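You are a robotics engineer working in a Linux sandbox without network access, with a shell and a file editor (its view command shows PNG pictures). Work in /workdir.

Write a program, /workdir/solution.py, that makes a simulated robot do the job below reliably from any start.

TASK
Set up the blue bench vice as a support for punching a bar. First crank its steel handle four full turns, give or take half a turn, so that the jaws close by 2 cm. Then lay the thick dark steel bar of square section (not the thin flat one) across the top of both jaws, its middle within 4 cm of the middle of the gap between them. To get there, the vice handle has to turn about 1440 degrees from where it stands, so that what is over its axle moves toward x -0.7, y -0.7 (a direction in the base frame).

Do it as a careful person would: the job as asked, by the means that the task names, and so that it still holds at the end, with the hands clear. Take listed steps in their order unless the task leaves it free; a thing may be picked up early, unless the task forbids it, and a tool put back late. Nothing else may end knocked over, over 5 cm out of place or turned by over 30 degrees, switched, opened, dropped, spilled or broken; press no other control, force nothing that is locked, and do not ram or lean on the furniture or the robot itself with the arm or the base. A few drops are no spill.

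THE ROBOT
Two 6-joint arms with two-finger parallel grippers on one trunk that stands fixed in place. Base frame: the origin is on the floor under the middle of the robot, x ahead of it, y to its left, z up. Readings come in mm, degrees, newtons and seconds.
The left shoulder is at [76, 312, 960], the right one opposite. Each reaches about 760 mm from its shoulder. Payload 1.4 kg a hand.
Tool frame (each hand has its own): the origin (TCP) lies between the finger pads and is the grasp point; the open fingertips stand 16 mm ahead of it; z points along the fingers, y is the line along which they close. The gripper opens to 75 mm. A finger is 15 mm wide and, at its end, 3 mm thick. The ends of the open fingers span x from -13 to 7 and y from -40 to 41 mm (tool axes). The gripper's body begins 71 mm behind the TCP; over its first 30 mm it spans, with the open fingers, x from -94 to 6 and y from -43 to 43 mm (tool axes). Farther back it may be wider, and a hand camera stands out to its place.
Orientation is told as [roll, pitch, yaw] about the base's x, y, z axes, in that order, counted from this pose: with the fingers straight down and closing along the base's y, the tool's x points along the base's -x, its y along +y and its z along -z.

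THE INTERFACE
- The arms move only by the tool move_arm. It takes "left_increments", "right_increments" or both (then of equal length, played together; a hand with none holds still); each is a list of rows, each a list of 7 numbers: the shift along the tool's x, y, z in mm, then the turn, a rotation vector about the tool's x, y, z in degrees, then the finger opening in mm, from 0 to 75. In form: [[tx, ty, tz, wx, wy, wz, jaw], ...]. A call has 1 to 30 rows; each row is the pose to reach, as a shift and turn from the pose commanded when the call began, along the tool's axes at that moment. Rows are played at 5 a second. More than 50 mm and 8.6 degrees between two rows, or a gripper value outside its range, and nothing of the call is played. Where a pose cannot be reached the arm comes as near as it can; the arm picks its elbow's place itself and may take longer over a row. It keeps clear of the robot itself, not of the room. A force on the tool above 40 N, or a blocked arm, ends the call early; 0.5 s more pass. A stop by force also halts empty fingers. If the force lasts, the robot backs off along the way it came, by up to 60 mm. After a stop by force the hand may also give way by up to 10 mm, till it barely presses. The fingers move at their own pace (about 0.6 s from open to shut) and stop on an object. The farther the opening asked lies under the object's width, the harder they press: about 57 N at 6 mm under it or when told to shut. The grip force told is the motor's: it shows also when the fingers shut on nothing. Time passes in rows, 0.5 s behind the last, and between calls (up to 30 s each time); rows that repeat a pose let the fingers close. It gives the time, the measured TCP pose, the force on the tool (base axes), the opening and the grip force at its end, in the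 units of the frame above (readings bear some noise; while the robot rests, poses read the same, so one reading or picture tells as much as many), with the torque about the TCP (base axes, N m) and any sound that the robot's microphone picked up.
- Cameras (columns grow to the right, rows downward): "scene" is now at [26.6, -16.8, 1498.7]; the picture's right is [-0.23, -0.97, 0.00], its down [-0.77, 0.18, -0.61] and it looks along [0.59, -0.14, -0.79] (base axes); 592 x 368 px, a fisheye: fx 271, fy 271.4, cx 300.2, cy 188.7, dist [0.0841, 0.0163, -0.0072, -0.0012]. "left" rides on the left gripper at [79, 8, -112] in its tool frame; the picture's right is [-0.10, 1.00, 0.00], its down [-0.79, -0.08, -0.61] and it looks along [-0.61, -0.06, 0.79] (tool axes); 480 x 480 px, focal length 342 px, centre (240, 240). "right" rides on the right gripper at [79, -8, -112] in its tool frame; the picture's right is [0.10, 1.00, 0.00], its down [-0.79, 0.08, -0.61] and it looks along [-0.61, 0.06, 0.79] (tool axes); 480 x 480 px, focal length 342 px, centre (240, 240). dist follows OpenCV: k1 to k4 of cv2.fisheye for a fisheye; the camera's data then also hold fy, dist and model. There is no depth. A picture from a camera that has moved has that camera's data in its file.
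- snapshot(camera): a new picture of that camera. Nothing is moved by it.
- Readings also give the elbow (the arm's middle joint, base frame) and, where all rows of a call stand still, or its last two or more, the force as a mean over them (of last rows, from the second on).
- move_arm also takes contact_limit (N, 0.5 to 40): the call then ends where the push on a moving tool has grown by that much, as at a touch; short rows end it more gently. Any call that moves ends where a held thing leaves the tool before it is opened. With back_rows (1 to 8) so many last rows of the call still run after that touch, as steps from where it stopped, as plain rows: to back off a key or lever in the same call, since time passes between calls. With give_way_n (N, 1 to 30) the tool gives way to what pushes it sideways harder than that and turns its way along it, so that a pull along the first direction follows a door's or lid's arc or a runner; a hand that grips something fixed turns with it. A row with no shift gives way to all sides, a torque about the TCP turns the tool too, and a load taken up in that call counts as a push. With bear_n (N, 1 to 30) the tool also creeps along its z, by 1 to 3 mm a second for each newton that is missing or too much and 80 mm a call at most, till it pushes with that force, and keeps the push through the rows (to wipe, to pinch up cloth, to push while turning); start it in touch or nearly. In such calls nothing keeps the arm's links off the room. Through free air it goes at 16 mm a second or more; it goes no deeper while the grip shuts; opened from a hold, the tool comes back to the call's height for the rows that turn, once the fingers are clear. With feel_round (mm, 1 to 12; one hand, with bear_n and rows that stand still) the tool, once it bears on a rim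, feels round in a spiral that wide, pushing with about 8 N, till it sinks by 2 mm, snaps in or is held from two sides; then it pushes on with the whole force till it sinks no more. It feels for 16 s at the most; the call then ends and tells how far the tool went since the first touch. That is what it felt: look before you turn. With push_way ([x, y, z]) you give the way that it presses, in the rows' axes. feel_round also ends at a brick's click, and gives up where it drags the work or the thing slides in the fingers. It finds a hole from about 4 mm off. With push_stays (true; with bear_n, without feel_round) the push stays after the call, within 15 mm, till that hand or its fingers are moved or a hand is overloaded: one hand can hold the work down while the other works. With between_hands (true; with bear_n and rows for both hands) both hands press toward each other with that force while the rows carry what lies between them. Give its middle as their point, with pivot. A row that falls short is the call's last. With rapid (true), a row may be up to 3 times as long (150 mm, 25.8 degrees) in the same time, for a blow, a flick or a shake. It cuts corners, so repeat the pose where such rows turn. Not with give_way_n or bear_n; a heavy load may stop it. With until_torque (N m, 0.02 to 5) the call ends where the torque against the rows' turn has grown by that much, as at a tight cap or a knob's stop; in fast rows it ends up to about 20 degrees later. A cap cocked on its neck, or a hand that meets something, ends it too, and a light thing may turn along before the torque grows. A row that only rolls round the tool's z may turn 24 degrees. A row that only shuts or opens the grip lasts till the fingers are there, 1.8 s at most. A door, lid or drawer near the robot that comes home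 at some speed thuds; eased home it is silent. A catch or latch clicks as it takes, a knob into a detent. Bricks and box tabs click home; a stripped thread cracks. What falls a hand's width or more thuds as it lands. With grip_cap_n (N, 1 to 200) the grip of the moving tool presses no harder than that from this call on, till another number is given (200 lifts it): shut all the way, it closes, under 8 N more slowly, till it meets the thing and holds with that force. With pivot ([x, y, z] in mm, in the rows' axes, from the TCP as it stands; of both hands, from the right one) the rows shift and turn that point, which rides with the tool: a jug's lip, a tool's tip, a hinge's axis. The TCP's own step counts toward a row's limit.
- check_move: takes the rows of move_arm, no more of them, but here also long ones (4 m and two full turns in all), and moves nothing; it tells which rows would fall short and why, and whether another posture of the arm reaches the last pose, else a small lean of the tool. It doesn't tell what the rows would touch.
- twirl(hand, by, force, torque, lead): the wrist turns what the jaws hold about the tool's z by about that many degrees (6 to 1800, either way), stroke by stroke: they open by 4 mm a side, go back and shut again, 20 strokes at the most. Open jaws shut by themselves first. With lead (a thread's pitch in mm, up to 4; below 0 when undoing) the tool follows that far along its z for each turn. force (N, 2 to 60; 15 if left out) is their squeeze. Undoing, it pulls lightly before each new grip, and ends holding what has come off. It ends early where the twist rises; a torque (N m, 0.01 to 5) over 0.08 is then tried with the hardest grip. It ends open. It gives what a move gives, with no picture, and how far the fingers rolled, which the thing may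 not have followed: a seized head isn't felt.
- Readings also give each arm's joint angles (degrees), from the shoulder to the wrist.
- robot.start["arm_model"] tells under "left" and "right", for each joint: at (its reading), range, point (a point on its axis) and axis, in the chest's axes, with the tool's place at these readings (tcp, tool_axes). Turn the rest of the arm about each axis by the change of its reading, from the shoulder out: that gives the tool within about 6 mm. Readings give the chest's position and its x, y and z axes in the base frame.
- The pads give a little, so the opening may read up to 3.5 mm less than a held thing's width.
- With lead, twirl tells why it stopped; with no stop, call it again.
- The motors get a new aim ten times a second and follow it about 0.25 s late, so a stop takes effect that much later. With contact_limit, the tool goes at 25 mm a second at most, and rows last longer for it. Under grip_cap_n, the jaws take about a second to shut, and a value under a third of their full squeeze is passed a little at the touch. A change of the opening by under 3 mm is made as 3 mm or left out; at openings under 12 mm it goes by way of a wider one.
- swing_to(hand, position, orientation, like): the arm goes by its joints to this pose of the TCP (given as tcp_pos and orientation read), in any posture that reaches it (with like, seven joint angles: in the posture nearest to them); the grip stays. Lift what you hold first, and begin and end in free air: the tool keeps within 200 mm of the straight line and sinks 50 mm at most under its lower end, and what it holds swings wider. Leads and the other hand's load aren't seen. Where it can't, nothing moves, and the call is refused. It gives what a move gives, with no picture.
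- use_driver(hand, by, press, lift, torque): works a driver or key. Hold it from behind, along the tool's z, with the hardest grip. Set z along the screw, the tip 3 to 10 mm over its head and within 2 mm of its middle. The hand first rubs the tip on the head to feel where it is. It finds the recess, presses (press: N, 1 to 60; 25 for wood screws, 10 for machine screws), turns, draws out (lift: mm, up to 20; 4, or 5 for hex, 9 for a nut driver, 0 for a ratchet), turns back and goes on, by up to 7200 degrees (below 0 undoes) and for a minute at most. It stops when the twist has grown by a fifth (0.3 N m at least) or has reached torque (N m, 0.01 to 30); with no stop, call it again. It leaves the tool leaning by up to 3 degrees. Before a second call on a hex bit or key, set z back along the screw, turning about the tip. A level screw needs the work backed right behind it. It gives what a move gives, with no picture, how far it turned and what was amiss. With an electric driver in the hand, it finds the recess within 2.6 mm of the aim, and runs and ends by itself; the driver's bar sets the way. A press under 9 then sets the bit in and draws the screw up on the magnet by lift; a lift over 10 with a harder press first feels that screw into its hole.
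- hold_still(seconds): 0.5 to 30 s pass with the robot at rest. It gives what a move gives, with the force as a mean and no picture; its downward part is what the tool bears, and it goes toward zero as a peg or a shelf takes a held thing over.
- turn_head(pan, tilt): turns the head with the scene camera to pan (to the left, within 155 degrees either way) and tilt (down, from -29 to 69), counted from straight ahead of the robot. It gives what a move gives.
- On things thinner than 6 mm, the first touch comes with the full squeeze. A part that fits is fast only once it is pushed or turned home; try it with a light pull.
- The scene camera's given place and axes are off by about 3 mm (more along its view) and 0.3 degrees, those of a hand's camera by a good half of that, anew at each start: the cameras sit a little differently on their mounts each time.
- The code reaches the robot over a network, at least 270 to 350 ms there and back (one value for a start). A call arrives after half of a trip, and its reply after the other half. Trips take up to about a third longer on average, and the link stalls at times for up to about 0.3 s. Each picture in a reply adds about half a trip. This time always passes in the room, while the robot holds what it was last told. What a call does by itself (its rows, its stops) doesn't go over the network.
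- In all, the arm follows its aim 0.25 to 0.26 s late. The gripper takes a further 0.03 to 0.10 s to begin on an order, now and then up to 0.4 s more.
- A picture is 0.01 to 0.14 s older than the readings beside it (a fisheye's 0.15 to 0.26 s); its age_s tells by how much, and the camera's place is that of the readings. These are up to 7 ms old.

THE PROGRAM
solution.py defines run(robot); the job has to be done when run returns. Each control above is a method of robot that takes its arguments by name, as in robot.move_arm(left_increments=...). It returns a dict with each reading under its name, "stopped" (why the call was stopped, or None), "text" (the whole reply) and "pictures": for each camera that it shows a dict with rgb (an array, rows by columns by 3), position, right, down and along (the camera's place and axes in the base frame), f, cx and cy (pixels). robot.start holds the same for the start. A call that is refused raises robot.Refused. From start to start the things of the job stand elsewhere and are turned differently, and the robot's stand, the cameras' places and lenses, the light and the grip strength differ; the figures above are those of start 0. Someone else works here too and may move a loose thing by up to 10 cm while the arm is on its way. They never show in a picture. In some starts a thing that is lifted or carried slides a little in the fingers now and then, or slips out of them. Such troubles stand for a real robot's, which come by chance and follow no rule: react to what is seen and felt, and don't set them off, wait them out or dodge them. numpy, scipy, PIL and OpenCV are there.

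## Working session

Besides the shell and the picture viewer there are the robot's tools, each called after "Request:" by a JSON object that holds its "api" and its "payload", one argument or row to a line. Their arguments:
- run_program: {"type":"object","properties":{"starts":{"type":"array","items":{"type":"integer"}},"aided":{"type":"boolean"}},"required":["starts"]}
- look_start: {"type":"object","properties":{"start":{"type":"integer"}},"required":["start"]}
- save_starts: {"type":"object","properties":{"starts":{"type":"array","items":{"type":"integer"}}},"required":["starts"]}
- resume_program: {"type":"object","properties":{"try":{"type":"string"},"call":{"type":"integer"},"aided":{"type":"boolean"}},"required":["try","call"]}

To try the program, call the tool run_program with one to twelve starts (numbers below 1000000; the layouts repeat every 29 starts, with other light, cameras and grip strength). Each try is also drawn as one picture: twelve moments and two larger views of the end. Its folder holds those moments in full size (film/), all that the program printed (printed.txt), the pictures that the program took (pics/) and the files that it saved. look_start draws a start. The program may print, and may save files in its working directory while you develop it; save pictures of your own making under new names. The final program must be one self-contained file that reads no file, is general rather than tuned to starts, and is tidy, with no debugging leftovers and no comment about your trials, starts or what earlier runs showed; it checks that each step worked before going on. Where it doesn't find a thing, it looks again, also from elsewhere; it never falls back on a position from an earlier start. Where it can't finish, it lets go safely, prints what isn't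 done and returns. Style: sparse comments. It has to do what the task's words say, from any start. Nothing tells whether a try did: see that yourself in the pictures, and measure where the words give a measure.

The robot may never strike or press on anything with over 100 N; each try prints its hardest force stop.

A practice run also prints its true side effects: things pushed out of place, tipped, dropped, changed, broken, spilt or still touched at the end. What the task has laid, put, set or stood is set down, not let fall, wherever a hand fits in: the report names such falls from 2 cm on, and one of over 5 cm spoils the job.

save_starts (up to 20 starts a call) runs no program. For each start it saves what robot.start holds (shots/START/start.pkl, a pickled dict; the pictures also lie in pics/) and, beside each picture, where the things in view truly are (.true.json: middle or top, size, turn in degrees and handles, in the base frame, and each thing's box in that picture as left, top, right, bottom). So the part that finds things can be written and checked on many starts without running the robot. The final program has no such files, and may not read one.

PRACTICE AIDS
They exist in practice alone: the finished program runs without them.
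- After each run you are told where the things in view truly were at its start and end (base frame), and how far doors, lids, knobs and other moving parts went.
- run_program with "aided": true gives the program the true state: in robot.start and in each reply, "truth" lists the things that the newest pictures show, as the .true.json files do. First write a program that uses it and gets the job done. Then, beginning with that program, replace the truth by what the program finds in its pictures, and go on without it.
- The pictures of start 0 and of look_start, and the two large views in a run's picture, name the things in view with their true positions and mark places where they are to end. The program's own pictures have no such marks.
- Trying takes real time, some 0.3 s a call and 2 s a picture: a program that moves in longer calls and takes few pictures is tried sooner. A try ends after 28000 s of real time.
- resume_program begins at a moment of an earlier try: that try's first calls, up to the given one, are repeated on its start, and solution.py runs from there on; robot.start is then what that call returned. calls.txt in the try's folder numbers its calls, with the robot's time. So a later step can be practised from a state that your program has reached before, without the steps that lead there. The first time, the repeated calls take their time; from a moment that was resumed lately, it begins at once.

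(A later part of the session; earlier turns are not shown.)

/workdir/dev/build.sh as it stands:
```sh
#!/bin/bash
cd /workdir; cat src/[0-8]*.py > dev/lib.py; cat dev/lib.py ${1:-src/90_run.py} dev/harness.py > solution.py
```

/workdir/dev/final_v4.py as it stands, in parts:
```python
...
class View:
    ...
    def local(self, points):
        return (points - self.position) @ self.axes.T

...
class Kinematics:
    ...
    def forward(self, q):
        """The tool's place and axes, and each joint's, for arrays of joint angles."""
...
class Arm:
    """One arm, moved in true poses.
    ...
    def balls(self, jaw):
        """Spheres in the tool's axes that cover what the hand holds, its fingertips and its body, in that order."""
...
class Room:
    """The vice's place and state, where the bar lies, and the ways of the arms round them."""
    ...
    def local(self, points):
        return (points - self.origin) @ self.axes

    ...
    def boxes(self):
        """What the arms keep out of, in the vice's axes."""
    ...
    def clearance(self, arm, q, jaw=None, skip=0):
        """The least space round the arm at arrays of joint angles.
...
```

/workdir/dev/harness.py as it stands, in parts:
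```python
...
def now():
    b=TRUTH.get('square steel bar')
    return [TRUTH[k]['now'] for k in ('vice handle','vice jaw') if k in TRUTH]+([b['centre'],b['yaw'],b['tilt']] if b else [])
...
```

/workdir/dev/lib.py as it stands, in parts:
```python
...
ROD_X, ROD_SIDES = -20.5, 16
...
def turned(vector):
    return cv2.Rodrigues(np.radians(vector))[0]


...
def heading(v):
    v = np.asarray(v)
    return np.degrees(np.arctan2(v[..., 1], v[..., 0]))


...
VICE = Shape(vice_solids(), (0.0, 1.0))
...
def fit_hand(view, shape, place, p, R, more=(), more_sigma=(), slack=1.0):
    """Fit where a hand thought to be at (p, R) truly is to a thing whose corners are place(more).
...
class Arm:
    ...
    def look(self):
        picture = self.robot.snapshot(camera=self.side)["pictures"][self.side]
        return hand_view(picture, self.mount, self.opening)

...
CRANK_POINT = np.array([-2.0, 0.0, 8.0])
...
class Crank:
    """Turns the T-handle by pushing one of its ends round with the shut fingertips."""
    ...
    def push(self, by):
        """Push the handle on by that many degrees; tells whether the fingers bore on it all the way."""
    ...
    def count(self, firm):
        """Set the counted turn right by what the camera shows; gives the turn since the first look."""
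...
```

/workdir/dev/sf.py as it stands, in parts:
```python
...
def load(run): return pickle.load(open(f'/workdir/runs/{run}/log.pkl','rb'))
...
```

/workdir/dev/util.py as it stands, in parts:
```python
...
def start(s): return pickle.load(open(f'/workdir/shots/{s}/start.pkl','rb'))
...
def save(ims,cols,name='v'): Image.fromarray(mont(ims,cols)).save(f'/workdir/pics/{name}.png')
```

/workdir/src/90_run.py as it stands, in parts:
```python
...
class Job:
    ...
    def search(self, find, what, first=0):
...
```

View /workdir/runs/026_start4002/film.png

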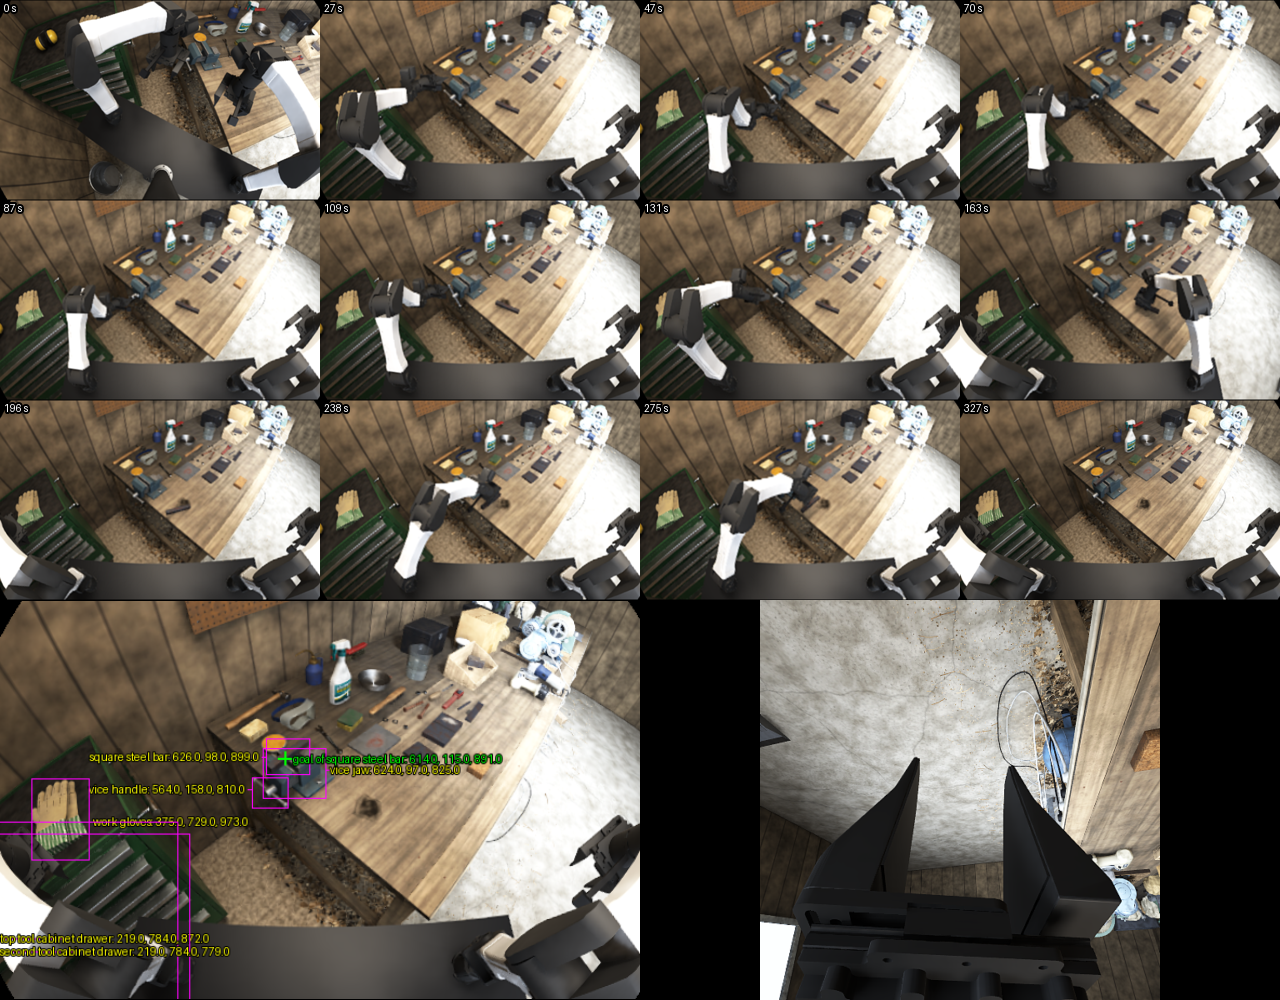

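Request:
{"api": "run_program", "payload": {
  "starts": [4006,4007,4008,4009,4010,4011,4013,4014,4015,4017,4018,4019]
}}

```text
start 4006: the program ran to its end; ended at 261 s after 129 calls; force stops 0; side effects: none; picture: runs/027_start4006/film.png
truly, at the start (base frame, mm): vice handle middle [514.0, 137.0, 810.0], turned to -0.0 degrees (shut 0.0, open 2448.0); square steel bar middle [570.0, -132.0, 771.0], turned 54.0 degrees; vice jaw middle [575.0, 76.0, 825.0], slid to -0.0 (shut 0.0, open 34.0)
truly, at the end (base frame, mm): vice handle middle [528.0, 122.0, 810.0], turned to 1438.9 degrees (shut 0.0, open 2448.0); square steel bar middle [583.0, 68.0, 899.0], turned -45.0 degrees; vice jaw middle [589.0, 62.0, 825.0], slid to 20.0 (shut 0.0, open 34.0); work gloves middle [339.0, 694.0, 973.0], turned 35.0 degrees; top tool cabinet drawer middle [183.0, 749.0, 872.0], slid to 0.0 (shut 0.0, open 375.0); ear defenders middle [176.0, 884.0, 1001.0], turned -25.0 degrees; second tool cabinet drawer middle [183.0, 749.0, 779.0], slid to 0.0 (shut 0.0, open 375.0)
truly, parts that move: vice handle turns from 0 (shut) to 2448 (open) degrees: -0 at the start, -0 to 1438.9 on the way, 1438.9 at the end; vice jaw slides from 0 (shut) to 34 (open) mm: -0 at the start, -0 to 20 on the way, 20 at the end; top tool cabinet drawer slides from 0 (shut) to 375 (open) mm: 0 at the start, 0 to 0 on the way, 0 at the end; second tool cabinet drawer slides from 0 (shut) to 375 (open) mm: 0 at the start, 0 to 0 on the way, 0 at the end
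Done: the jaws are closed by 4 turns and the bar lies across them.

start 4007: the program ran to its end; ended at 214 s after 103 calls; force stops 0; side effects: none; picture: runs/027_start4007/film.png
truly, at the start (base frame, mm): vice handle middle [550.0, 172.0, 810.0], turned to -0.0 degrees (shut 0.0, open 2448.0); square steel bar middle [543.0, -105.0, 771.0], turned -53.0 degrees; vice jaw middle [610.0, 111.0, 825.0], slid to -0.0 (shut 0.0, open 34.0); work gloves middle [375.0, 729.0, 973.0], turned 35.0 degrees; top tool cabinet drawer middle [219.0, 784.0, 872.0], slid to 0.0 (shut 0.0, open 375.0); second tool cabinet drawer middle [219.0, 784.0, 779.0], slid to 0.0 (shut 0.0, open 375.0); ear defenders middle [212.0, 919.0, 1001.0], turned -25.0 degrees; third tool cabinet drawer middle [219.0, 784.0, 685.0], slid to 0.0 (shut 0.0, open 375.0)
truly, at the end (base frame, mm): vice handle middle [564.0, 158.0, 810.0], turned to 1434.8 degrees (shut 0.0, open 2448.0); square steel bar middle [611.0, 106.0, 899.0], turned -45.0 degrees; vice jaw middle [624.0, 97.0, 825.0], slid to 19.9 (shut 0.0, open 34.0); work gloves middle [375.0, 729.0, 973.0], turned 35.0 degrees; top tool cabinet drawer middle [219.0, 784.0, 872.0], slid to 0.0 (shut 0.0, open 375.0); second tool cabinet drawer middle [219.0, 784.0, 779.0], slid to 0.0 (shut 0.0, open 375.0)
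truly, parts that move: vice handle turns from 0 (shut) to 2448 (open) degrees: -0 at the start, -0 to 1434.8 on the way, 1434.8 at the end; vice jaw slides from 0 (shut) to 34 (open) mm: -0 at the start, -0 to 19.9 on the way, 19.9 at the end; top tool cabinet drawer slides from 0 (shut) to 375 (open) mm: 0 at the start, 0 to 0 on the way, 0 at the end; second tool cabinet drawer slides from 0 (shut) to 375 (open) mm: 0 at the start, 0 to 0 on the way, 0 at the end; third tool cabinet drawer slides from 0 (shut) to 375 (open) mm: 0 at the start, 0 to 0 on the way, 0 at the end
Done: the jaws are closed by 4 turns and the bar lies across them.

start 4008: the program ran to its end; ended at 213 s after 103 calls; force stops 0; side effects: none; picture: runs/027_start4008/film.png
truly, at the start (base frame, mm): vice handle middle [549.0, 172.0, 810.0], turned to -0.0 degrees (shut 0.0, open 2448.0); square steel bar middle [452.0, -92.0, 771.0], turned -89.0 degrees; vice jaw middle [610.0, 111.0, 825.0], slid to -0.0 (shut 0.0, open 34.0); work gloves middle [375.0, 730.0, 973.0], turned 35.0 degrees; top tool cabinet drawer middle [218.0, 784.0, 872.0], slid to 0.0 (shut 0.0, open 375.0); second tool cabinet drawer middle [218.0, 784.0, 779.0], slid to 0.0 (shut 0.0, open 375.0); third tool cabinet drawer middle [218.0, 784.0, 685.0], slid to 0.0 (shut 0.0, open 375.0)
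truly, at the end (base frame, mm): vice handle middle [564.0, 158.0, 810.0], turned to 1435.2 degrees (shut 0.0, open 2448.0); square steel bar middle [619.0, 104.0, 899.0], turned -45.0 degrees; vice jaw middle [624.0, 97.0, 825.0], slid to 19.9 (shut 0.0, open 34.0); work gloves middle [375.0, 730.0, 973.0], turned 35.0 degrees; top tool cabinet drawer middle [218.0, 784.0, 872.0], slid to 0.0 (shut 0.0, open 375.0); second tool cabinet drawer middle [218.0, 784.0, 779.0], slid to 0.0 (shut 0.0, open 375.0)
truly, parts that move: vice handle turns from 0 (shut) to 2448 (open) degrees: -0 at the start, -0 to 1435.2 on the way, 1435.2 at the end; vice jaw slides from 0 (shut) to 34 (open) mm: -0 at the start, -0 to 19.9 on the way, 19.9 at the end; top tool cabinet drawer slides from 0 (shut) to 375 (open) mm: 0 at the start, 0 to 0 on the way, 0 at the end; second tool cabinet drawer slides from 0 (shut) to 375 (open) mm: 0 at the start, 0 to 0 on the way, 0 at the end; third tool cabinet drawer slides from 0 (shut) to 375 (open) mm: 0 at the start, 0 to 0 on the way, 0 at the end
Done: the jaws are closed by 4 turns and the bar lies across them.

start 4009: the program ran to its end; ended at 222 s after 102 calls; force stops 0; side effects: none; picture: runs/027_start4009/film.png
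truly, at the start (base frame, mm): vice handle middle [585.0, 136.0, 810.0], turned to -0.0 degrees (shut 0.0, open 2448.0); square steel bar middle [511.0, -180.0, 771.0], turned -30.0 degrees; vice jaw middle [646.0, 76.0, 825.0], slid to -0.0 (shut 0.0, open 34.0); work gloves middle [410.0, 694.0, 973.0], turned 35.0 degrees; top tool cabinet drawer middle [254.0, 749.0, 872.0], slid to 0.0 (shut 0.0, open 375.0); second tool cabinet drawer middle [254.0, 749.0, 779.0], slid to 0.0 (shut 0.0, open 375.0); ear defenders middle [247.0, 884.0, 1001.0], turned -25.0 degrees; third tool cabinet drawer middle [254.0, 749.0, 685.0], slid to 0.0 (shut 0.0, open 375.0)
truly, at the end (base frame, mm): vice handle middle [599.0, 122.0, 810.0], turned to 1435.0 degrees (shut 0.0, open 2448.0); square steel bar middle [654.0, 69.0, 899.0], turned -46.0 degrees; vice jaw middle [660.0, 62.0, 825.0], slid to 19.9 (shut 0.0, open 34.0); work gloves middle [410.0, 694.0, 973.0], turned 35.0 degrees; top tool cabinet drawer middle [254.0, 749.0, 872.0], slid to 0.0 (shut 0.0, open 375.0); ear defenders middle [247.0, 884.0, 1001.0], turned -25.0 degrees; second tool cabinet drawer middle [254.0, 749.0, 779.0], slid to 0.0 (shut 0.0, open 375.0)
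truly, parts that move: vice handle turns from 0 (shut) to 2448 (open) degrees: -0 at the start, -0 to 1435 on the way, 1435 at the end; vice jaw slides from 0 (shut) to 34 (open) mm: -0 at the start, -0 to 19.9 on the way, 19.9 at the end; top tool cabinet drawer slides from 0 (shut) to 375 (open) mm: 0 at the start, 0 to 0 on the way, 0 at the end; second tool cabinet drawer slides from 0 (shut) to 375 (open) mm: 0 at the start, 0 to 0 on the way, 0 at the end; third tool cabinet drawer slides from 0 (shut) to 375 (open) mm: 0 at the start, 0 to 0 on the way, 0 at the end
Done: the jaws are closed by 4 turns and the bar lies across them.

start 4010: the program ran to its end; ended at 210 s after 102 calls; force stops 0; side effects: none; picture: runs/027_start4010/film.png
truly, at the start (base frame, mm): vice handle middle [514.0, 137.0, 810.0], turned to -0.0 degrees (shut 0.0, open 2448.0); square steel bar middle [513.0, -71.0, 771.0], turned 162.0 degrees; vice jaw middle [575.0, 76.0, 825.0], slid to -0.0 (shut 0.0, open 34.0)
truly, at the end (base frame, mm): vice handle middle [528.0, 123.0, 810.0], turned to 1434.4 degrees (shut 0.0, open 2448.0); square steel bar middle [580.0, 70.0, 899.0], turned 135.0 degrees; vice jaw middle [589.0, 62.0, 825.0], slid to 19.9 (shut 0.0, open 34.0); work gloves middle [339.0, 694.0, 973.0], turned 35.0 degrees; top tool cabinet drawer middle [183.0, 749.0, 872.0], slid to 0.0 (shut 0.0, open 375.0); second tool cabinet drawer middle [183.0, 749.0, 779.0], slid to 0.0 (shut 0.0, open 375.0)
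truly, parts that move: vice handle turns from 0 (shut) to 2448 (open) degrees: -0 at the start, -0 to 1434.4 on the way, 1434.4 at the end; vice jaw slides from 0 (shut) to 34 (open) mm: -0 at the start, -0 to 19.9 on the way, 19.9 at the end; top tool cabinet drawer slides from 0 (shut) to 375 (open) mm: 0 at the start, 0 to 0 on the way, 0 at the end; second tool cabinet drawer slides from 0 (shut) to 375 (open) mm: 0 at the start, 0 to 0 on the way, 0 at the end
Done: the jaws are closed by 4 turns and the bar lies across them.

start 4011: the program ran to its end; ended at 269 s after 132 calls; force stops 0; side effects: none; picture: runs/027_start4011/film.png
truly, at the start (base frame, mm): vice handle middle [585.0, 137.0, 810.0], turned to -0.0 degrees (shut 0.0, open 2448.0); square steel bar middle [506.0, -203.0, 771.0], turned 67.0 degrees; vice jaw middle [646.0, 76.0, 825.0], slid to -0.0 (shut 0.0, open 34.0); work gloves middle [410.0, 694.0, 973.0], turned 35.0 degrees; top tool cabinet drawer middle [254.0, 749.0, 872.0], slid to 0.0 (shut 0.0, open 375.0); second tool cabinet drawer middle [254.0, 749.0, 779.0], slid to 0.0 (shut 0.0, open 375.0); ear defenders middle [247.0, 884.0, 1001.0], turned -25.0 degrees; third tool cabinet drawer middle [254.0, 749.0, 685.0], slid to 0.0 (shut 0.0, open 375.0)
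truly, at the end (base frame, mm): vice handle middle [599.0, 123.0, 810.0], turned to 1434.6 degrees (shut 0.0, open 2448.0); square steel bar middle [651.0, 71.0, 899.0], turned -46.0 degrees; vice jaw middle [660.0, 62.0, 825.0], slid to 19.9 (shut 0.0, open 34.0); work gloves middle [410.0, 694.0, 973.0], turned 35.0 degrees; top tool cabinet drawer middle [254.0, 749.0, 872.0], slid to 0.0 (shut 0.0, open 375.0); second tool cabinet drawer middle [254.0, 749.0, 779.0], slid to 0.0 (shut 0.0, open 375.0)
truly, parts that move: vice handle turns from 0 (shut) to 2448 (open) degrees: -0 at the start, -0 to 1434.6 on the way, 1434.6 at the end; vice jaw slides from 0 (shut) to 34 (open) mm: -0 at the start, -0 to 19.9 on the way, 19.9 at the end; top tool cabinet drawer slides from 0 (shut) to 375 (open) mm: 0 at the start, 0 to 0 on the way, 0 at the end; second tool cabinet drawer slides from 0 (shut) to 375 (open) mm: 0 at the start, 0 to 0 on the way, 0 at the end; third tool cabinet drawer slides from 0 (shut) to 375 (open) mm: 0 at the start, 0 to 0 on the way, 0 at the end
Done: the jaws are closed by 4 turns and the bar lies across them.

start 4013: the program ran to its end; ended at 267 s after 132 calls; force stops 0; side effects: none; picture: runs/027_start4013/film.png
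truly, at the start (base frame, mm): vice handle middle [585.0, 137.0, 810.0], turned to -0.0 degrees (shut 0.0, open 2448.0); square steel bar middle [557.0, -215.0, 771.0], turned 102.0 degrees; vice jaw middle [646.0, 76.0, 825.0], slid to -0.0 (shut 0.0, open 34.0); work gloves middle [410.0, 694.0, 973.0], turned 35.0 degrees; top tool cabinet drawer middle [254.0, 749.0, 872.0], slid to 0.0 (shut 0.0, open 375.0); second tool cabinet drawer middle [254.0, 749.0, 779.0], slid to 0.0 (shut 0.0, open 375.0); third tool cabinet drawer middle [254.0, 749.0, 685.0], slid to 0.0 (shut 0.0, open 375.0)
truly, at the end (base frame, mm): vice handle middle [599.0, 122.0, 810.0], turned to 1440.3 degrees (shut 0.0, open 2448.0); square steel bar middle [652.0, 68.0, 899.0], turned 135.0 degrees; vice jaw middle [660.0, 62.0, 825.0], slid to 20.0 (shut 0.0, open 34.0); work gloves middle [410.0, 694.0, 973.0], turned 35.0 degrees; top tool cabinet drawer middle [254.0, 749.0, 872.0], slid to 0.0 (shut 0.0, open 375.0); ear defenders middle [247.0, 884.0, 1001.0], turned -25.0 degrees; second tool cabinet drawer middle [254.0, 749.0, 779.0], slid to 0.0 (shut 0.0, open 375.0)
truly, parts that move: vice handle turns from 0 (shut) to 2448 (open) degrees: -0 at the start, -0 to 1440.3 on the way, 1440.3 at the end; vice jaw slides from 0 (shut) to 34 (open) mm: -0 at the start, -0 to 20 on the way, 20 at the end; top tool cabinet drawer slides from 0 (shut) to 375 (open) mm: 0 at the start, 0 to 0 on the way, 0 at the end; second tool cabinet drawer slides from 0 (shut) to 375 (open) mm: 0 at the start, 0 to 0 on the way, 0 at the end; third tool cabinet drawer slides from 0 (shut) to 375 (open) mm: 0 at the start, 0 to 0 on the way, 0 at the end
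Done: the jaws are closed by 4 turns and the bar lies across them.

start 4014: the program ran to its end; ended at 215 s after 103 calls; force stops 0; side effects: none; picture: runs/027_start4014/film.png
truly, at the start (base frame, mm): vice handle middle [479.0, 172.0, 810.0], turned to -0.0 degrees (shut 0.0, open 2448.0); square steel bar middle [442.0, -112.0, 771.0], turned 88.0 degrees; vice jaw middle [540.0, 111.0, 825.0], slid to -0.0 (shut 0.0, open 34.0); work gloves middle [304.0, 729.0, 973.0], turned 35.0 degrees; top tool cabinet drawer middle [148.0, 784.0, 872.0], slid to 0.0 (shut 0.0, open 375.0); second tool cabinet drawer middle [148.0, 784.0, 779.0], slid to 0.0 (shut 0.0, open 375.0); ear defenders middle [141.0, 919.0, 1001.0], turned -25.0 degrees; third tool cabinet drawer middle [148.0, 784.0, 685.0], slid to 0.0 (shut 0.0, open 375.0)
truly, at the end (base frame, mm): vice handle middle [493.0, 157.0, 810.0], turned to 1452.1 degrees (shut 0.0, open 2448.0); square steel bar middle [543.0, 103.0, 899.0], turned 135.0 degrees; vice jaw middle [554.0, 97.0, 825.0], slid to 20.2 (shut 0.0, open 34.0); work gloves middle [304.0, 729.0, 973.0], turned 35.0 degrees; top tool cabinet drawer middle [148.0, 784.0, 872.0], slid to 0.0 (shut 0.0, open 375.0); ear defenders middle [141.0, 919.0, 1001.0], turned -25.0 degrees; second tool cabinet drawer middle [148.0, 784.0, 779.0], slid to 0.0 (shut 0.0, open 375.0)
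truly, parts that move: vice handle turns from 0 (shut) to 2448 (open) degrees: -0 at the start, -0 to 1452.1 on the way, 1452.1 at the end; vice jaw slides from 0 (shut) to 34 (open) mm: -0 at the start, -0 to 20.2 on the way, 20.2 at the end; top tool cabinet drawer slides from 0 (shut) to 375 (open) mm: 0 at the start, 0 to 0 on the way, 0 at the end; second tool cabinet drawer slides from 0 (shut) to 375 (open) mm: 0 at the start, 0 to 0 on the way, 0 at the end; third tool cabinet drawer slides from 0 (shut) to 375 (open) mm: 0 at the start, 0 to 0 on the way, 0 at the end
Done: the jaws are closed by 4 turns and the bar lies across them.

start 4015: the program ran to its end; ended at 256 s after 129 calls; force stops 0; side effects: none; picture: runs/027_start4015/film.png
truly, at the start (base frame, mm): vice handle middle [550.0, 172.0, 810.0], turned to -0.0 degrees (shut 0.0, open 2448.0); square steel bar middle [453.0, -282.0, 771.0], turned 0.0 degrees; vice jaw middle [610.0, 111.0, 825.0], slid to -0.0 (shut 0.0, open 34.0); work gloves middle [375.0, 729.0, 973.0], turned 35.0 degrees; top tool cabinet drawer middle [219.0, 784.0, 872.0], slid to 0.0 (shut 0.0, open 375.0); second tool cabinet drawer middle [219.0, 784.0, 779.0], slid to 0.0 (shut 0.0, open 375.0)
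truly, at the end (base frame, mm): vice handle middle [564.0, 158.0, 810.0], turned to 1436.5 degrees (shut 0.0, open 2448.0); square steel bar middle [616.0, 104.0, 899.0], turned -46.0 degrees; vice jaw middle [624.0, 97.0, 825.0], slid to 20.0 (shut 0.0, open 34.0); work gloves middle [375.0, 729.0, 973.0], turned 35.0 degrees; top tool cabinet drawer middle [219.0, 784.0, 872.0], slid to 0.0 (shut 0.0, open 375.0); second tool cabinet drawer middle [219.0, 784.0, 779.0], slid to 0.0 (shut 0.0, open 375.0)
truly, parts that move: vice handle turns from 0 (shut) to 2448 (open) degrees: -0 at the start, -0 to 1436.5 on the way, 1436.5 at the end; vice jaw slides from 0 (shut) to 34 (open) mm: -0 at the start, -0 to 20 on the way, 20 at the end; top tool cabinet drawer slides from 0 (shut) to 375 (open) mm: 0 at the start, 0 to 0 on the way, 0 at the end; second tool cabinet drawer slides from 0 (shut) to 375 (open) mm: 0 at the start, 0 to 0 on the way, 0 at the end
Done: the jaws are closed by 4 turns and the bar lies across them.

start 4017: the program ran to its end; ended at 321 s after 146 calls; force stops 1, the hardest at 40 N; side effects: none; picture: runs/027_start4017/film.png
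truly, at the start (base frame, mm): vice handle middle [549.0, 101.0, 810.0], turned to -0.0 degrees (shut 0.0, open 2448.0); square steel bar middle [534.0, -272.0, 771.0], turned -29.0 degrees; vice jaw middle [610.0, 41.0, 825.0], slid to -0.0 (shut 0.0, open 34.0); work gloves middle [375.0, 659.0, 973.0], turned 35.0 degrees; top tool cabinet drawer middle [218.0, 714.0, 872.0], slid to 0.0 (shut 0.0, open 375.0); second tool cabinet drawer middle [218.0, 714.0, 779.0], slid to 0.0 (shut 0.0, open 375.0); ear defenders middle [212.0, 849.0, 1001.0], turned -25.0 degrees; third tool cabinet drawer middle [218.0, 714.0, 685.0], slid to 0.0 (shut 0.0, open 375.0)
truly, at the end (base frame, mm): vice handle middle [564.0, 87.0, 810.0], turned to 1452.4 degrees (shut 0.0, open 2448.0); square steel bar middle [625.0, 31.0, 899.0], turned -46.0 degrees; vice jaw middle [625.0, 26.0, 825.0], slid to 20.2 (shut 0.0, open 34.0); work gloves middle [375.0, 659.0, 973.0], turned 35.0 degrees; top tool cabinet drawer middle [218.0, 714.0, 872.0], slid to 0.0 (shut 0.0, open 375.0); ear defenders middle [212.0, 849.0, 1001.0], turned -25.0 degrees; second tool cabinet drawer middle [218.0, 714.0, 779.0], slid to 0.0 (shut 0.0, open 375.0); third tool cabinet drawer middle [218.0, 714.0, 685.0], slid to 0.0 (shut 0.0, open 375.0)
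truly, parts that move: vice handle turns from 0 (shut) to 2448 (open) degrees: -0 at the start, -0 to 1452.4 on the way, 1452.4 at the end; vice jaw slides from 0 (shut) to 34 (open) mm: -0 at the start, -0 to 20.2 on the way, 20.2 at the end; top tool cabinet drawer slides from 0 (shut) to 375 (open) mm: 0 at the start, 0 to 0 on the way, 0 at the end; second tool cabinet drawer slides from 0 (shut) to 375 (open) mm: 0 at the start, 0 to 0 on the way, 0 at the end; third tool cabinet drawer slides from 0 (shut) to 375 (open) mm: 0 at the start, 0 to 0 on the way, 0 at the end
Done: the jaws are closed by 4 turns and the bar lies across them.

start 4018: the program ran to its end; ended at 315 s after 142 calls; force stops 0; side effects: none; picture: runs/027_start4018/film.png
truly, at the start (base frame, mm): vice handle middle [585.0, 137.0, 810.0], turned to -0.0 degrees (shut 0.0, open 2448.0); square steel bar middle [588.0, -160.0, 771.0], turned -15.0 degrees; vice jaw middle [646.0, 76.0, 825.0], slid to -0.0 (shut 0.0, open 34.0); work gloves middle [410.0, 694.0, 973.0], turned 35.0 degrees; top tool cabinet drawer middle [254.0, 749.0, 872.0], slid to 0.0 (shut 0.0, open 375.0); second tool cabinet drawer middle [254.0, 749.0, 779.0], slid to 0.0 (shut 0.0, open 375.0); ear defenders middle [247.0, 884.0, 1001.0], turned -25.0 degrees; third tool cabinet drawer middle [254.0, 749.0, 685.0], slid to 0.0 (shut 0.0, open 375.0)
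truly, at the end (base frame, mm): vice handle middle [599.0, 123.0, 810.0], turned to 1437.6 degrees (shut 0.0, open 2448.0); square steel bar middle [657.0, 71.0, 899.0], turned -44.0 degrees; vice jaw middle [660.0, 62.0, 825.0], slid to 20.0 (shut 0.0, open 34.0); work gloves middle [410.0, 694.0, 973.0], turned 35.0 degrees; top tool cabinet drawer middle [254.0, 749.0, 872.0], slid to 0.0 (shut 0.0, open 375.0); second tool cabinet drawer middle [254.0, 749.0, 779.0], slid to 0.0 (shut 0.0, open 375.0)
truly, parts that move: vice handle turns from 0 (shut) to 2448 (open) degrees: -0 at the start, -0 to 1437.6 on the way, 1437.6 at the end; vice jaw slides from 0 (shut) to 34 (open) mm: -0 at the start, -0 to 20 on the way, 20 at the end; top tool cabinet drawer slides from 0 (shut) to 375 (open) mm: 0 at the start, 0 to 0 on the way, 0 at the end; second tool cabinet drawer slides from 0 (shut) to 375 (open) mm: 0 at the start, 0 to 0 on the way, 0 at the end; third tool cabinet drawer slides from 0 (shut) to 375 (open) mm: 0 at the start, 0 to 0 on the way, 0 at the end
Done: the jaws are closed by 4 turns and the bar lies across them.

start 4019: the program ran to its end; ended at 283 s after 139 calls; force stops 0; side effects: none; picture: runs/027_start4019/film.png
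truly, at the start (base frame, mm): vice handle middle [550.0, 172.0, 810.0], turned to -0.0 degrees (shut 0.0, open 2448.0); square steel bar middle [572.0, -42.0, 771.0], turned -12.0 degrees; vice jaw middle [610.0, 111.0, 825.0], slid to -0.0 (shut 0.0, open 34.0)
truly, at the end (base frame, mm): vice handle middle [564.0, 158.0, 810.0], turned to 1435.2 degrees (shut 0.0, open 2448.0); square steel bar middle [612.0, 104.0, 899.0], turned -46.0 degrees; vice jaw middle [624.0, 97.0, 825.0], slid to 19.9 (shut 0.0, open 34.0); work gloves middle [375.0, 729.0, 973.0], turned 35.0 degrees; top tool cabinet drawer middle [219.0, 784.0, 872.0], slid to 0.0 (shut 0.0, open 375.0); second tool cabinet drawer middle [219.0, 784.0, 779.0], slid to 0.0 (shut 0.0, open 375.0)
truly, parts that move: vice handle turns from 0 (shut) to 2448 (open) degrees: -0 at the start, -0 to 1435.2 on the way, 1435.2 at the end; vice jaw slides from 0 (shut) to 34 (open) mm: -0 at the start, -0 to 19.9 on the way, 19.9 at the end; top tool cabinet drawer slides from 0 (shut) to 375 (open) mm: 0 at the start, 0 to 0 on the way, 0 at the end; second tool cabinet drawer slides from 0 (shut) to 375 (open) mm: 0 at the start, 0 to 0 on the way, 0 at the end
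Done: the jaws are closed by 4 turns and the bar lies across them.
```

```bash
cd /workdir && awk '{printf "%s:%s:%s  ", $1,$2,substr($4,1,4); for(i=5;i<=NF;i++) printf "%s ",$i} END{print ""}' runs/027_start4017/calls.txt | fold -w 220; ls runs/027_start4017/pics | grep png | tr '\n' ' '; ls runs/027_start4017/film
```

```text
1:3.3:move  2:7.0:move  3:8.7:turn  4:9.0:snap  5:21.5:move  6:21.9:snap  7:28.7:move  8:29.1:snap  9:37.3:move  10:37.7:snap  11:43.2:move  12:44.5:move  13:45.6:move  14:47.3:move  15:48.9:move  16:50.4:move  17:52.0:m
ove  18:53.5:move  19:55.0:move  20:56.4:move  21:57.9:move  22:59.4:move  23:61.0:move  24:62.5:move  25:64.0:move  26:65.5:move  27:67.1:move  28:68.7:move  29:70.3:move  30:71.8:move  31:73.3:move  32:74.8:move  33:78
.5:move  34:82.0:move  35:82.3:snap  36:88.9:move  37:89.2:snap  38:97.8:move  39:98.3:snap  40:103.8:move  41:104.9:move  42:106.0:move  43:107.1:move  44:108.2:move  45:109.9:move  46:111.3:move  47:112.9:move  48:114.
5:move  49:116.1:move  50:117.7:move  51:119.2:move  52:120.7:move  53:122.2:move  54:123.7:move  55:125.2:move  56:126.7:move  57:128.2:move  58:129.7:move  59:131.3:move  60:132.8:move  61:134.3:move  62:135.9:move  63
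:137.4:move  64:138.9:move  65:140.4:move  66:141.9:move  67:143.4:move  68:144.9:move  69:146.5:move  70:148.0:move  71:149.5:move  72:151.1:move  73:152.7:move  74:154.2:move  75:155.6:move  76:157.1:move  77:158.6:mov
e  78:160.1:move  79:161.7:move  80:163.2:move  81:164.7:move  82:169.4:move  83:173.5:move  84:173.9:snap  85:180.5:move  86:180.9:snap  87:190.2:move  88:191.6:turn  89:192.0:snap  90:198.4:move  91:198.8:snap  92:201.
3:move  93:202.4:move  94:203.5:move  95:203.9:snap  96:205.8:move  97:209.7:move  98:211.0:move  99:212.5:move  100:214.0:move  101:216.8:move  102:217.2:snap  103:223.3:move  104:223.7:snap  105:225.6:move  106:226.8:m
ove  107:229.1:move  108:231.6:move  109:233.1:move  110:234.7:move  111:236.2:move  112:238.7:move  113:243.5:move  114:244.8:turn  115:245.2:snap  116:253.5:move  117:253.8:snap  118:260.1:move  119:260.5:snap  120:263
.0:move  121:264.1:move  122:265.3:move  123:265.7:snap  124:267.2:move  125:268.3:move  126:272.0:move  127:273.4:move  128:274.9:move  129:276.4:move  130:279.9:move  131:280.3:snap  132:288.2:move  133:290.4:move  134
:290.8:snap  135:292.5:move  136:294.0:move  137:295.2:move  138:297.4:move  139:301.1:move  140:302.8:move  141:304.3:move  142:306.7:move  143:309.2:move  144:310.9:move  145:311.3:snap  146:321.1:move  
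000_left.png 000_right.png 000_scene.png 005_scene.png 008_left.png 011_left.png 014_left.png 046_left.png 049_left.png 052_left.png 107_left.png 109_left.png 113_scene.png 115_right.png 120_right.png 128_right.png 130_right.png 143_scene.png 145_left.png 148_left.png 152_left.png 161_left.png 165_left.png 177_left.png 00_0s.png
01_21s.png
02_49s.png
03_67s.png
04_89s.png
05_110s.png
06_139s.png
07_165s.png
08_192s.png
09_226s.png
10_275s.png
11_321s.png
```

View /workdir/runs/027_start4017/film.png

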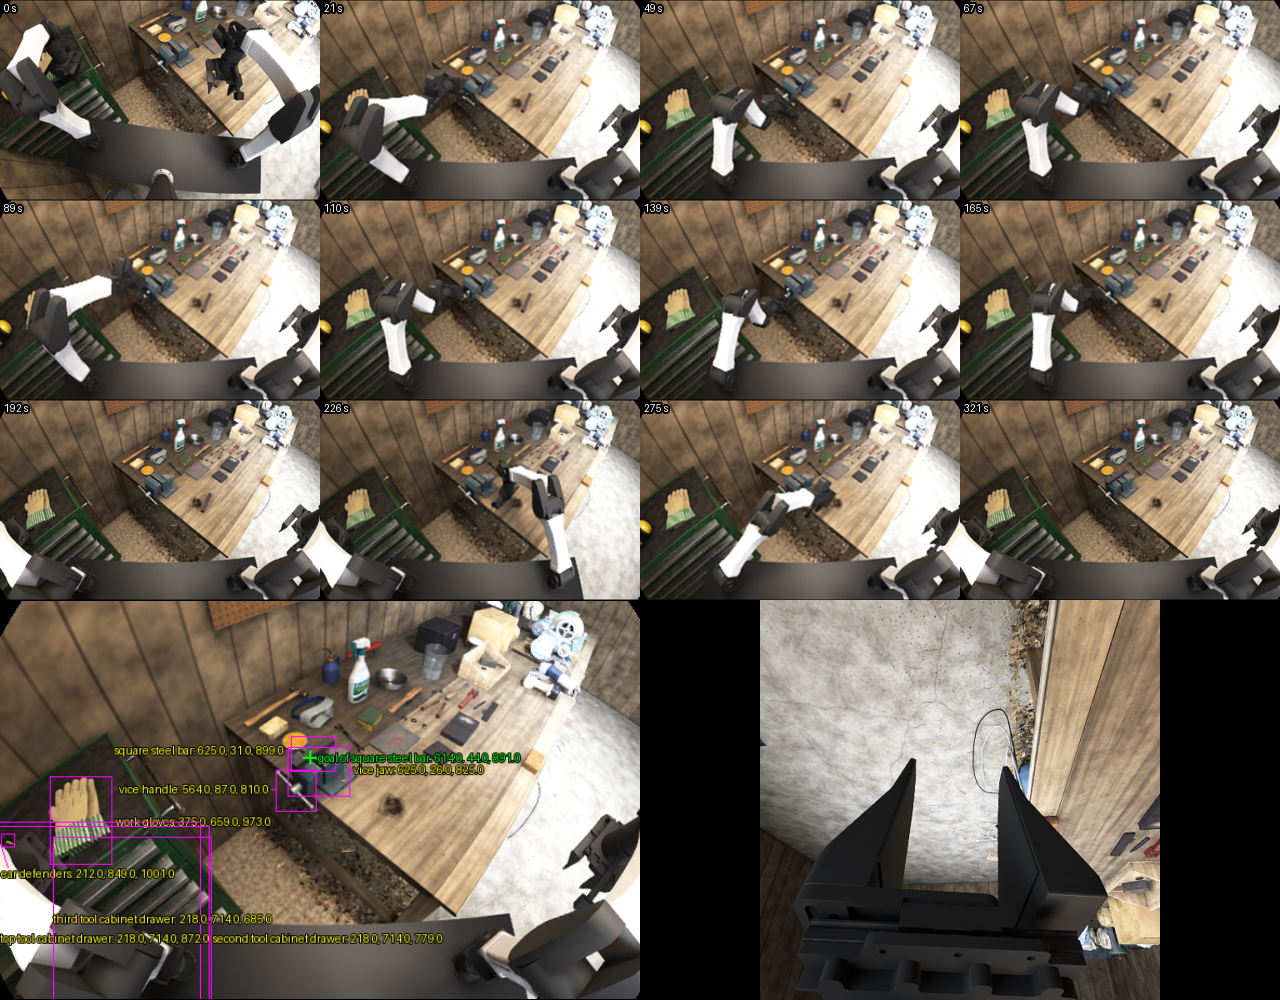

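```bash
cd /workdir && cat > solution.py <<'E'
def run(robot):
    print(robot.start["stopped"])
    print("\n".join(l for l in robot.start["text"].split("\n") if not l.startswith(("right", "chest", "head"))))
    robot.snapshot(camera="left")
E
```

```text
(no output)
```

Request:
{"api": "resume_program", "payload": {
  "try": "027_start4017",
  "call": 32
}}

```text
start 4017: the program ran to its end; ended at 76 s after 1 calls; force stops 1, the hardest at 40 N; side effects: none; picture: runs/028_start4017/film.png
truly, at the start (base frame, mm): vice handle middle [549.0, 101.0, 810.0], turned to -0.0 degrees (shut 0.0, open 2448.0); square steel bar middle [534.0, -272.0, 771.0], turned -29.0 degrees; vice jaw middle [610.0, 41.0, 825.0], slid to -0.0 (shut 0.0, open 34.0); work gloves middle [375.0, 659.0, 973.0], turned 35.0 degrees; top tool cabinet drawer middle [218.0, 714.0, 872.0], slid to 0.0 (shut 0.0, open 375.0); second tool cabinet drawer middle [218.0, 714.0, 779.0], slid to 0.0 (shut 0.0, open 375.0); ear defenders middle [212.0, 849.0, 1001.0], turned -25.0 degrees; third tool cabinet drawer middle [218.0, 714.0, 685.0], slid to 0.0 (shut 0.0, open 375.0)
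truly, at the end (base frame, mm): vice handle middle [554.0, 97.0, 810.0], turned to 475.8 degrees (shut 0.0, open 2448.0); square steel bar middle [534.0, -272.0, 771.0], turned -29.0 degrees; vice jaw middle [615.0, 36.0, 825.0], slid to 6.6 (shut 0.0, open 34.0); open tin of paste wax middle [813.0, 106.0, 769.0], turned -45.0 degrees; foam waxing pad middle [884.0, 191.0, 776.0]; spanner middle [842.0, -92.0, 764.0], turned 30.0 degrees; safety goggles middle [979.0, 46.0, 797.0], turned -40.0 degrees
truly, parts that move: vice handle turns from 0 (shut) to 2448 (open) degrees: -0 at the start, -0 to 475.8 on the way, 475.8 at the end; vice jaw slides from 0 (shut) to 34 (open) mm: -0 at the start, -0 to 6.6 on the way, 6.6 at the end; top tool cabinet drawer slides from 0 (shut) to 375 (open) mm: 0 at the start, 0 to 0 on the way, 0 at the end; second tool cabinet drawer slides from 0 (shut) to 375 (open) mm: 0 at the start, 0 to 0 on the way, 0 at the end; third tool cabinet drawer slides from 0 (shut) to 375 (open) mm: 0 at the start, 0 to 0 on the way, 0 at the end
stopped in row 3 (left hand): the force on the tool passed its limit at 40 N (the readings are from after the stop); the commanded pose is now the measured one
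time: 74.8
left_tcp_pos: [556.5, 109.3, 742.4]
left_orientation: [-61.7, 8.6, 71.9]
left_force: [-0.1, 0.3, 1.2]
left_ft_torque: [-0.02, 0.07, -0.07]
left_opening: 10.1
left_grasp_force: 0.0
left_joint angles: [13.9, 60.3, 0.0, 117.1, -59.1, 82.2, 95.6]
left_elbow: [302.0, 239.8, 1091.1]
left joints allow a turn about the tool's z of: [210.0, -20.0]
stops so far: 1, the hardest at 40 N
stopped in row 3 (left hand): the force on the tool passed its limit at 40 N (the readings are from after the stop); the commanded pose is now the measured one
```

Request:
{"api": "resume_program", "payload": {
  "try": "027_start4017",
  "call": 31
}}

```text
start 4017: the program ran to its end; ended at 74 s after 1 calls; force stops 0; side effects: vice screw is still touched; picture: runs/029_start4017/film.png
truly, at the start (base frame, mm): vice handle middle [549.0, 101.0, 810.0], turned to -0.0 degrees (shut 0.0, open 2448.0); square steel bar middle [534.0, -272.0, 771.0], turned -29.0 degrees; vice jaw middle [610.0, 41.0, 825.0], slid to -0.0 (shut 0.0, open 34.0); work gloves middle [375.0, 659.0, 973.0], turned 35.0 degrees; top tool cabinet drawer middle [218.0, 714.0, 872.0], slid to 0.0 (shut 0.0, open 375.0); second tool cabinet drawer middle [218.0, 714.0, 779.0], slid to 0.0 (shut 0.0, open 375.0); ear defenders middle [212.0, 849.0, 1001.0], turned -25.0 degrees; third tool cabinet drawer middle [218.0, 714.0, 685.0], slid to 0.0 (shut 0.0, open 375.0)
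truly, at the end (base frame, mm): vice handle middle [554.0, 97.0, 810.0], turned to 456.6 degrees (shut 0.0, open 2448.0); square steel bar middle [534.0, -272.0, 771.0], turned -29.0 degrees; vice jaw middle [615.0, 36.0, 825.0], slid to 6.3 (shut 0.0, open 34.0); open tin of paste wax middle [813.0, 106.0, 769.0], turned -45.0 degrees; foam waxing pad middle [884.0, 191.0, 776.0]; spanner middle [842.0, -92.0, 764.0], turned 30.0 degrees; safety goggles middle [979.0, 46.0, 797.0], turned -40.0 degrees
truly, parts that move: vice handle turns from 0 (shut) to 2448 (open) degrees: -0 at the start, -0 to 456.6 on the way, 456.6 at the end; vice jaw slides from 0 (shut) to 34 (open) mm: -0 at the start, -0 to 6.3 on the way, 6.3 at the end; top tool cabinet drawer slides from 0 (shut) to 375 (open) mm: 0 at the start, 0 to 0 on the way, 0 at the end; second tool cabinet drawer slides from 0 (shut) to 375 (open) mm: 0 at the start, 0 to 0 on the way, 0 at the end; third tool cabinet drawer slides from 0 (shut) to 375 (open) mm: 0 at the start, 0 to 0 on the way, 0 at the end
None
time: 73.3
left_tcp_pos: [544.1, 96.6, 747.6]
left_orientation: [-61.5, 7.9, 71.9]
left_force: [-3.6, -0.2, 4.7]
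left_ft_torque: [-0.11, -0.09, -0.02]
left_opening: 0.0
left_grasp_force: 40.1
left_joint angles: [16.3, 58.4, 0.0, 119.9, -59.9, 84.6, 96.0]
left_elbow: [295.0, 230.8, 1098.1]
left joints allow a turn about the tool's z of: [220.0, -20.0]
```

```bash
cd /workdir && cp dev/final_v4.py solution.py && ls runs/029_start4017/pics runs/028_start4017/pics | grep png; python - <<'E'
from PIL import Image
import glob
fs=[sorted(glob.glob(f'runs/{r}_start4017/pics/*left.png'))[-1] for r in ('029','028')]
im=Image.new('RGB',(1280,640))
for i,f in enumerate(fs): im.paste(Image.open(f).resize((640,640),Image.LANCZOS),(640*i,0))
im.save('/tmp/a.png')
E
cat dev/t_stats.py | head -30
```

```text
044_left.png
043_left.png
import glob,re,sys,numpy as np
np.set_printoptions(precision=2,suppress=True,linewidth=200)
G={}
for pat in sys.argv[1:]:
  for r in sorted(glob.glob('/workdir/runs/'+pat)):
    k=0; fault=False; laid=False
    for l in open(r+'/trace.txt'):
        if 'FAULT moved' in l: fault=True
        if ' plan ' in l: k=0; laid=False; bad=fault; fault=False
        if ' down ' in l: laid=True
        m=re.search(r'\] (bar|hold|vice|head vice) #\d+ \[([^\]]*)\] e(\S+) c(\S+) s(\S+)',l)
        if not m: continue
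        x=np.array(m[2].split(),float); tag=m[1]
        if tag=='bar':
            tag='bar inspect' if laid else 'bar %d'%min(k,1); k+=1
            if bad: tag='bad '+tag
        G.setdefault(tag,[]).append([np.linalg.norm(x[:3]),np.linalg.norm(x[3:6]),*map(float,m.groups()[2:])])
for t,A in sorted(G.items()):
    A=np.array(A); print(t,len(A),'\n turn',np.percentile(A[:,0],[50,95,100]),'shift',np.percentile(A[:,1],[50,95,100]),'edges',np.percentile(A[:,2],[0,5,50]),'contr',np.percentile(A[:,3],[0,5,50]),'seen',np.percentile(A[:,4],[0,5,50]))
```

View /tmp/a.png

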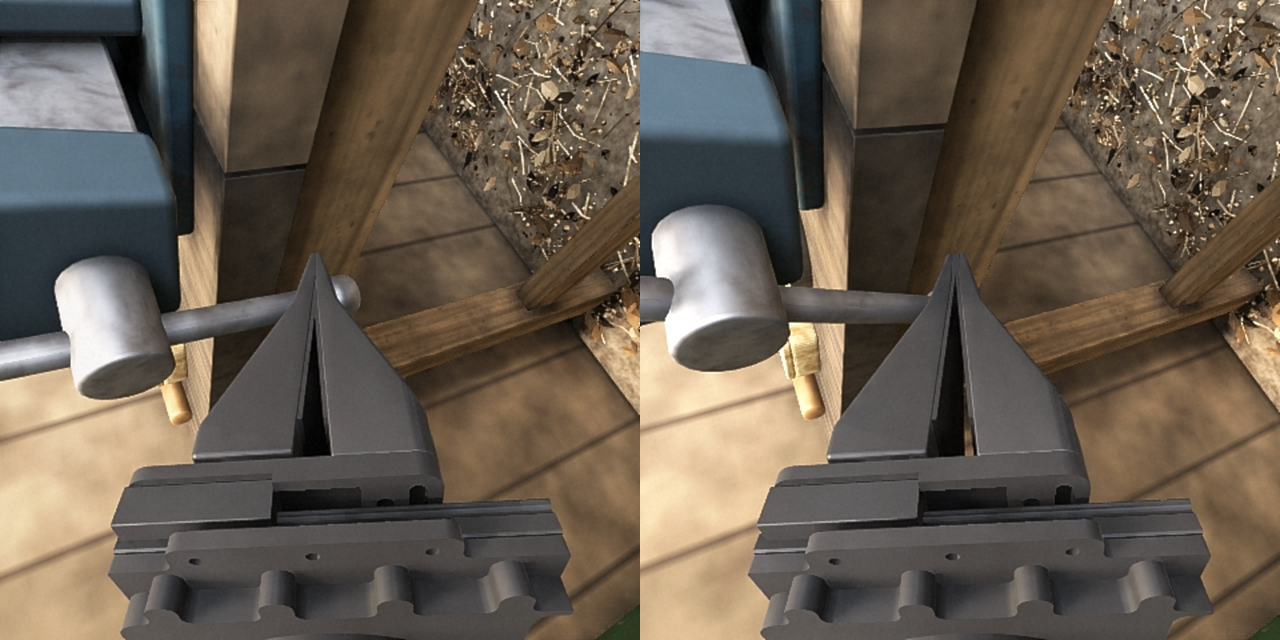

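```bash
cd /workdir && cat > dev/t_stop.py <<'E'
import sys,pickle,glob,json,numpy as np
sys.path.insert(0,'/workdir/dev')
import final_v4 as S
from final_v4 import *
np.set_printoptions(precision=1,suppress=True,linewidth=200)
start,L,F=pickle.load(open('runs/025_start3029/log.pkl','rb'))
class Rb: pass
rb=Rb(); rb.start=start
arm=Arm(rb,'left'); room=Room(563.5,86.5,-45); room.travel,room.angle=6.6,476
q=np.array([13.9,60.3,0,117.1,-59.1,82.2,95.6]); p,R,joints,_=arm.kin.forward(q)
print('tcp',room.local(p),'axes in vice\n',100*room.axes.T@R); print('joints',room.local(joints))
B=arm.balls(0); P=room.local(p+B[:,:3]@R.T)
for b,pt in zip(B,P):
    d=[np.linalg.norm(pt-pt.clip(lo,hi))-b[3] for lo,hi in room.boxes()]; print(b,pt,'box',np.argmin(d),round(min(d)))
print('clearance',room.clearance(arm,q[None],0,skip=4))
# forces read during the cranks in the logs
rows=[]
for path in sorted(glob.glob('runs/0[12]*/log.pkl')):
    st,L,F=pickle.load(open(path,'rb')); f=[]
    for n,kw,r in L:
        if n!='move_arm': continue
        side='left' if 'left_increments' in kw else 'right'
        if r[side+'_opening']<3 and r[side+'_tcp_pos'][2]<890 and len(kw[side+'_increments'])<=4: f.append(np.linalg.norm(r[side+'_force']))
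    if len(f)>30: rows.append((max(f),np.median(f),path))
rows.sort(reverse=True); print(len(rows)); [print('%.1f %.1f %s'%r) for r in rows[:6]]
E
python dev/t_stop.py
```

```text
tcp [-21.3  11.1 -67.9] axes in vice
 [[ 44.7 -36.4  81.7]
 [-88.2 -33.3  33.4]
 [ 15.  -87.  -47. ]]
joints [[-507.  -204.9  109.2]
 [-489.8 -194.6  150.1]
 [-293.5  -76.2  280.9]
 [-232.6  -39.4   38.8]
 [-160.8    3.9   38.5]
 [-148.1    6.1  -12.9]]
[-1. -1.  9.  7.] [-14.1  15.4 -71.4] box 4 -7
[-1.  1.  9.  7.] [-14.8  14.7 -73.1] box 4 -7
[-12.  -3. -20.  14.] [-42.   16.  -57.7] box 4 0
[-12.   3. -20.  14.] [-44.1  14.  -62.9] box 4 2
[-70.  -9. -55.  15.] [-94.3  57.5 -44.7] box 4 52
[ -8.  -9. -55.  15.] [-66.6   2.8 -35.4] box 4 23
[-70.   9. -55.  15.] [-100.9   51.5  -60.4] box 4 58
[ -8.   9. -55.  15.] [-73.1  -3.2 -51.1] box 4 30
[-80. -30. -78.  17.] [-109.9   65.6  -17.1] box 4 67
[-80.   0. -78.  17.] [-120.8   55.6  -43.2] box 4 76
[-80.  30. -78.  17.] [-131.8   45.6  -69.3] box 4 86
[-44. -30. -78.  17.] [-93.8  33.8 -11.7] box 4 48
[-44.   0. -78.  17.] [-104.7   23.9  -37.8] box 4 59
[-44.  30. -78.  17.] [-115.7   13.9  -63.9] box 4 70
[ -8. -30. -78.  17.] [-77.7   2.1  -6.3] box 4 32
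[ -8.   0. -78.  17.] [-88.6  -7.9 -32.4] box 4 43
[ -8.  30. -78.  17.] [-99.6 -17.9 -58.5] box 4 54
[ -44.    0. -120.   34.] [-139.1    9.8  -18.1] box 4 77
[ -44.    0. -166.   42.] [-176.6   -5.6    3.5] box 8 96
[  40.    0. -125.   12.] [-105.6  -65.9   -3.2] box 4 68
[  88.     7.5 -124.    27. ] [ -86.  -110.4   -3. ] box 4 61
clearance [23.2]
62
20.2 9.6 runs/011_start43/log.pkl
18.9 10.0 runs/010_start43/log.pkl
16.8 7.7 runs/022_start2004/log.pkl
16.7 6.6 runs/018_start86/log.pkl
16.6 7.6 runs/016_start61/log.pkl
16.4 8.1 runs/011_start37/log.pkl
```

```bash
cd /workdir && cat > dev/collect_ring.py <<'E'

RING=[]
def _collect(robot):
    global TRACE
    job = Job(robot)
    room = job.room = Room(*job.search(find_vice, "the vice").x)
    c = Crank(room, job.arms); arm = c.arm; arm.jaw = 0.0
    c.count(False)
    def TRACE(room_, miss, force):
        view = arm.look(); angle, travel = now()[:2]; p, R = arm.pose
        fit = fit_hand(view, VICE, room.vice, p, R, (travel, angle), (0.05, 0.3), 0.5)
        read = room.local(p + R @ CRANK_POINT); true = room.local(p + fit.x[3:6] + turned(fit.x[:3]) @ R @ CRANK_POINT)
        RING.append([heading(true[1:]) % 360, np.hypot(*read[1:]), np.hypot(*true[1:]), read[0] - ROD_X - travel, true[0] - ROD_X - travel, 100 * fit.edges])
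    c.push(400)
    A = np.array(RING[2:]); A = A[np.argsort(A[:, 0])]
    print(arm.side); print(np.round(A.T).astype(int))
_run = _collect
E
bash dev/build.sh && cat dev/collect_ring.py >> solution.py
```

```text
(no output)
```

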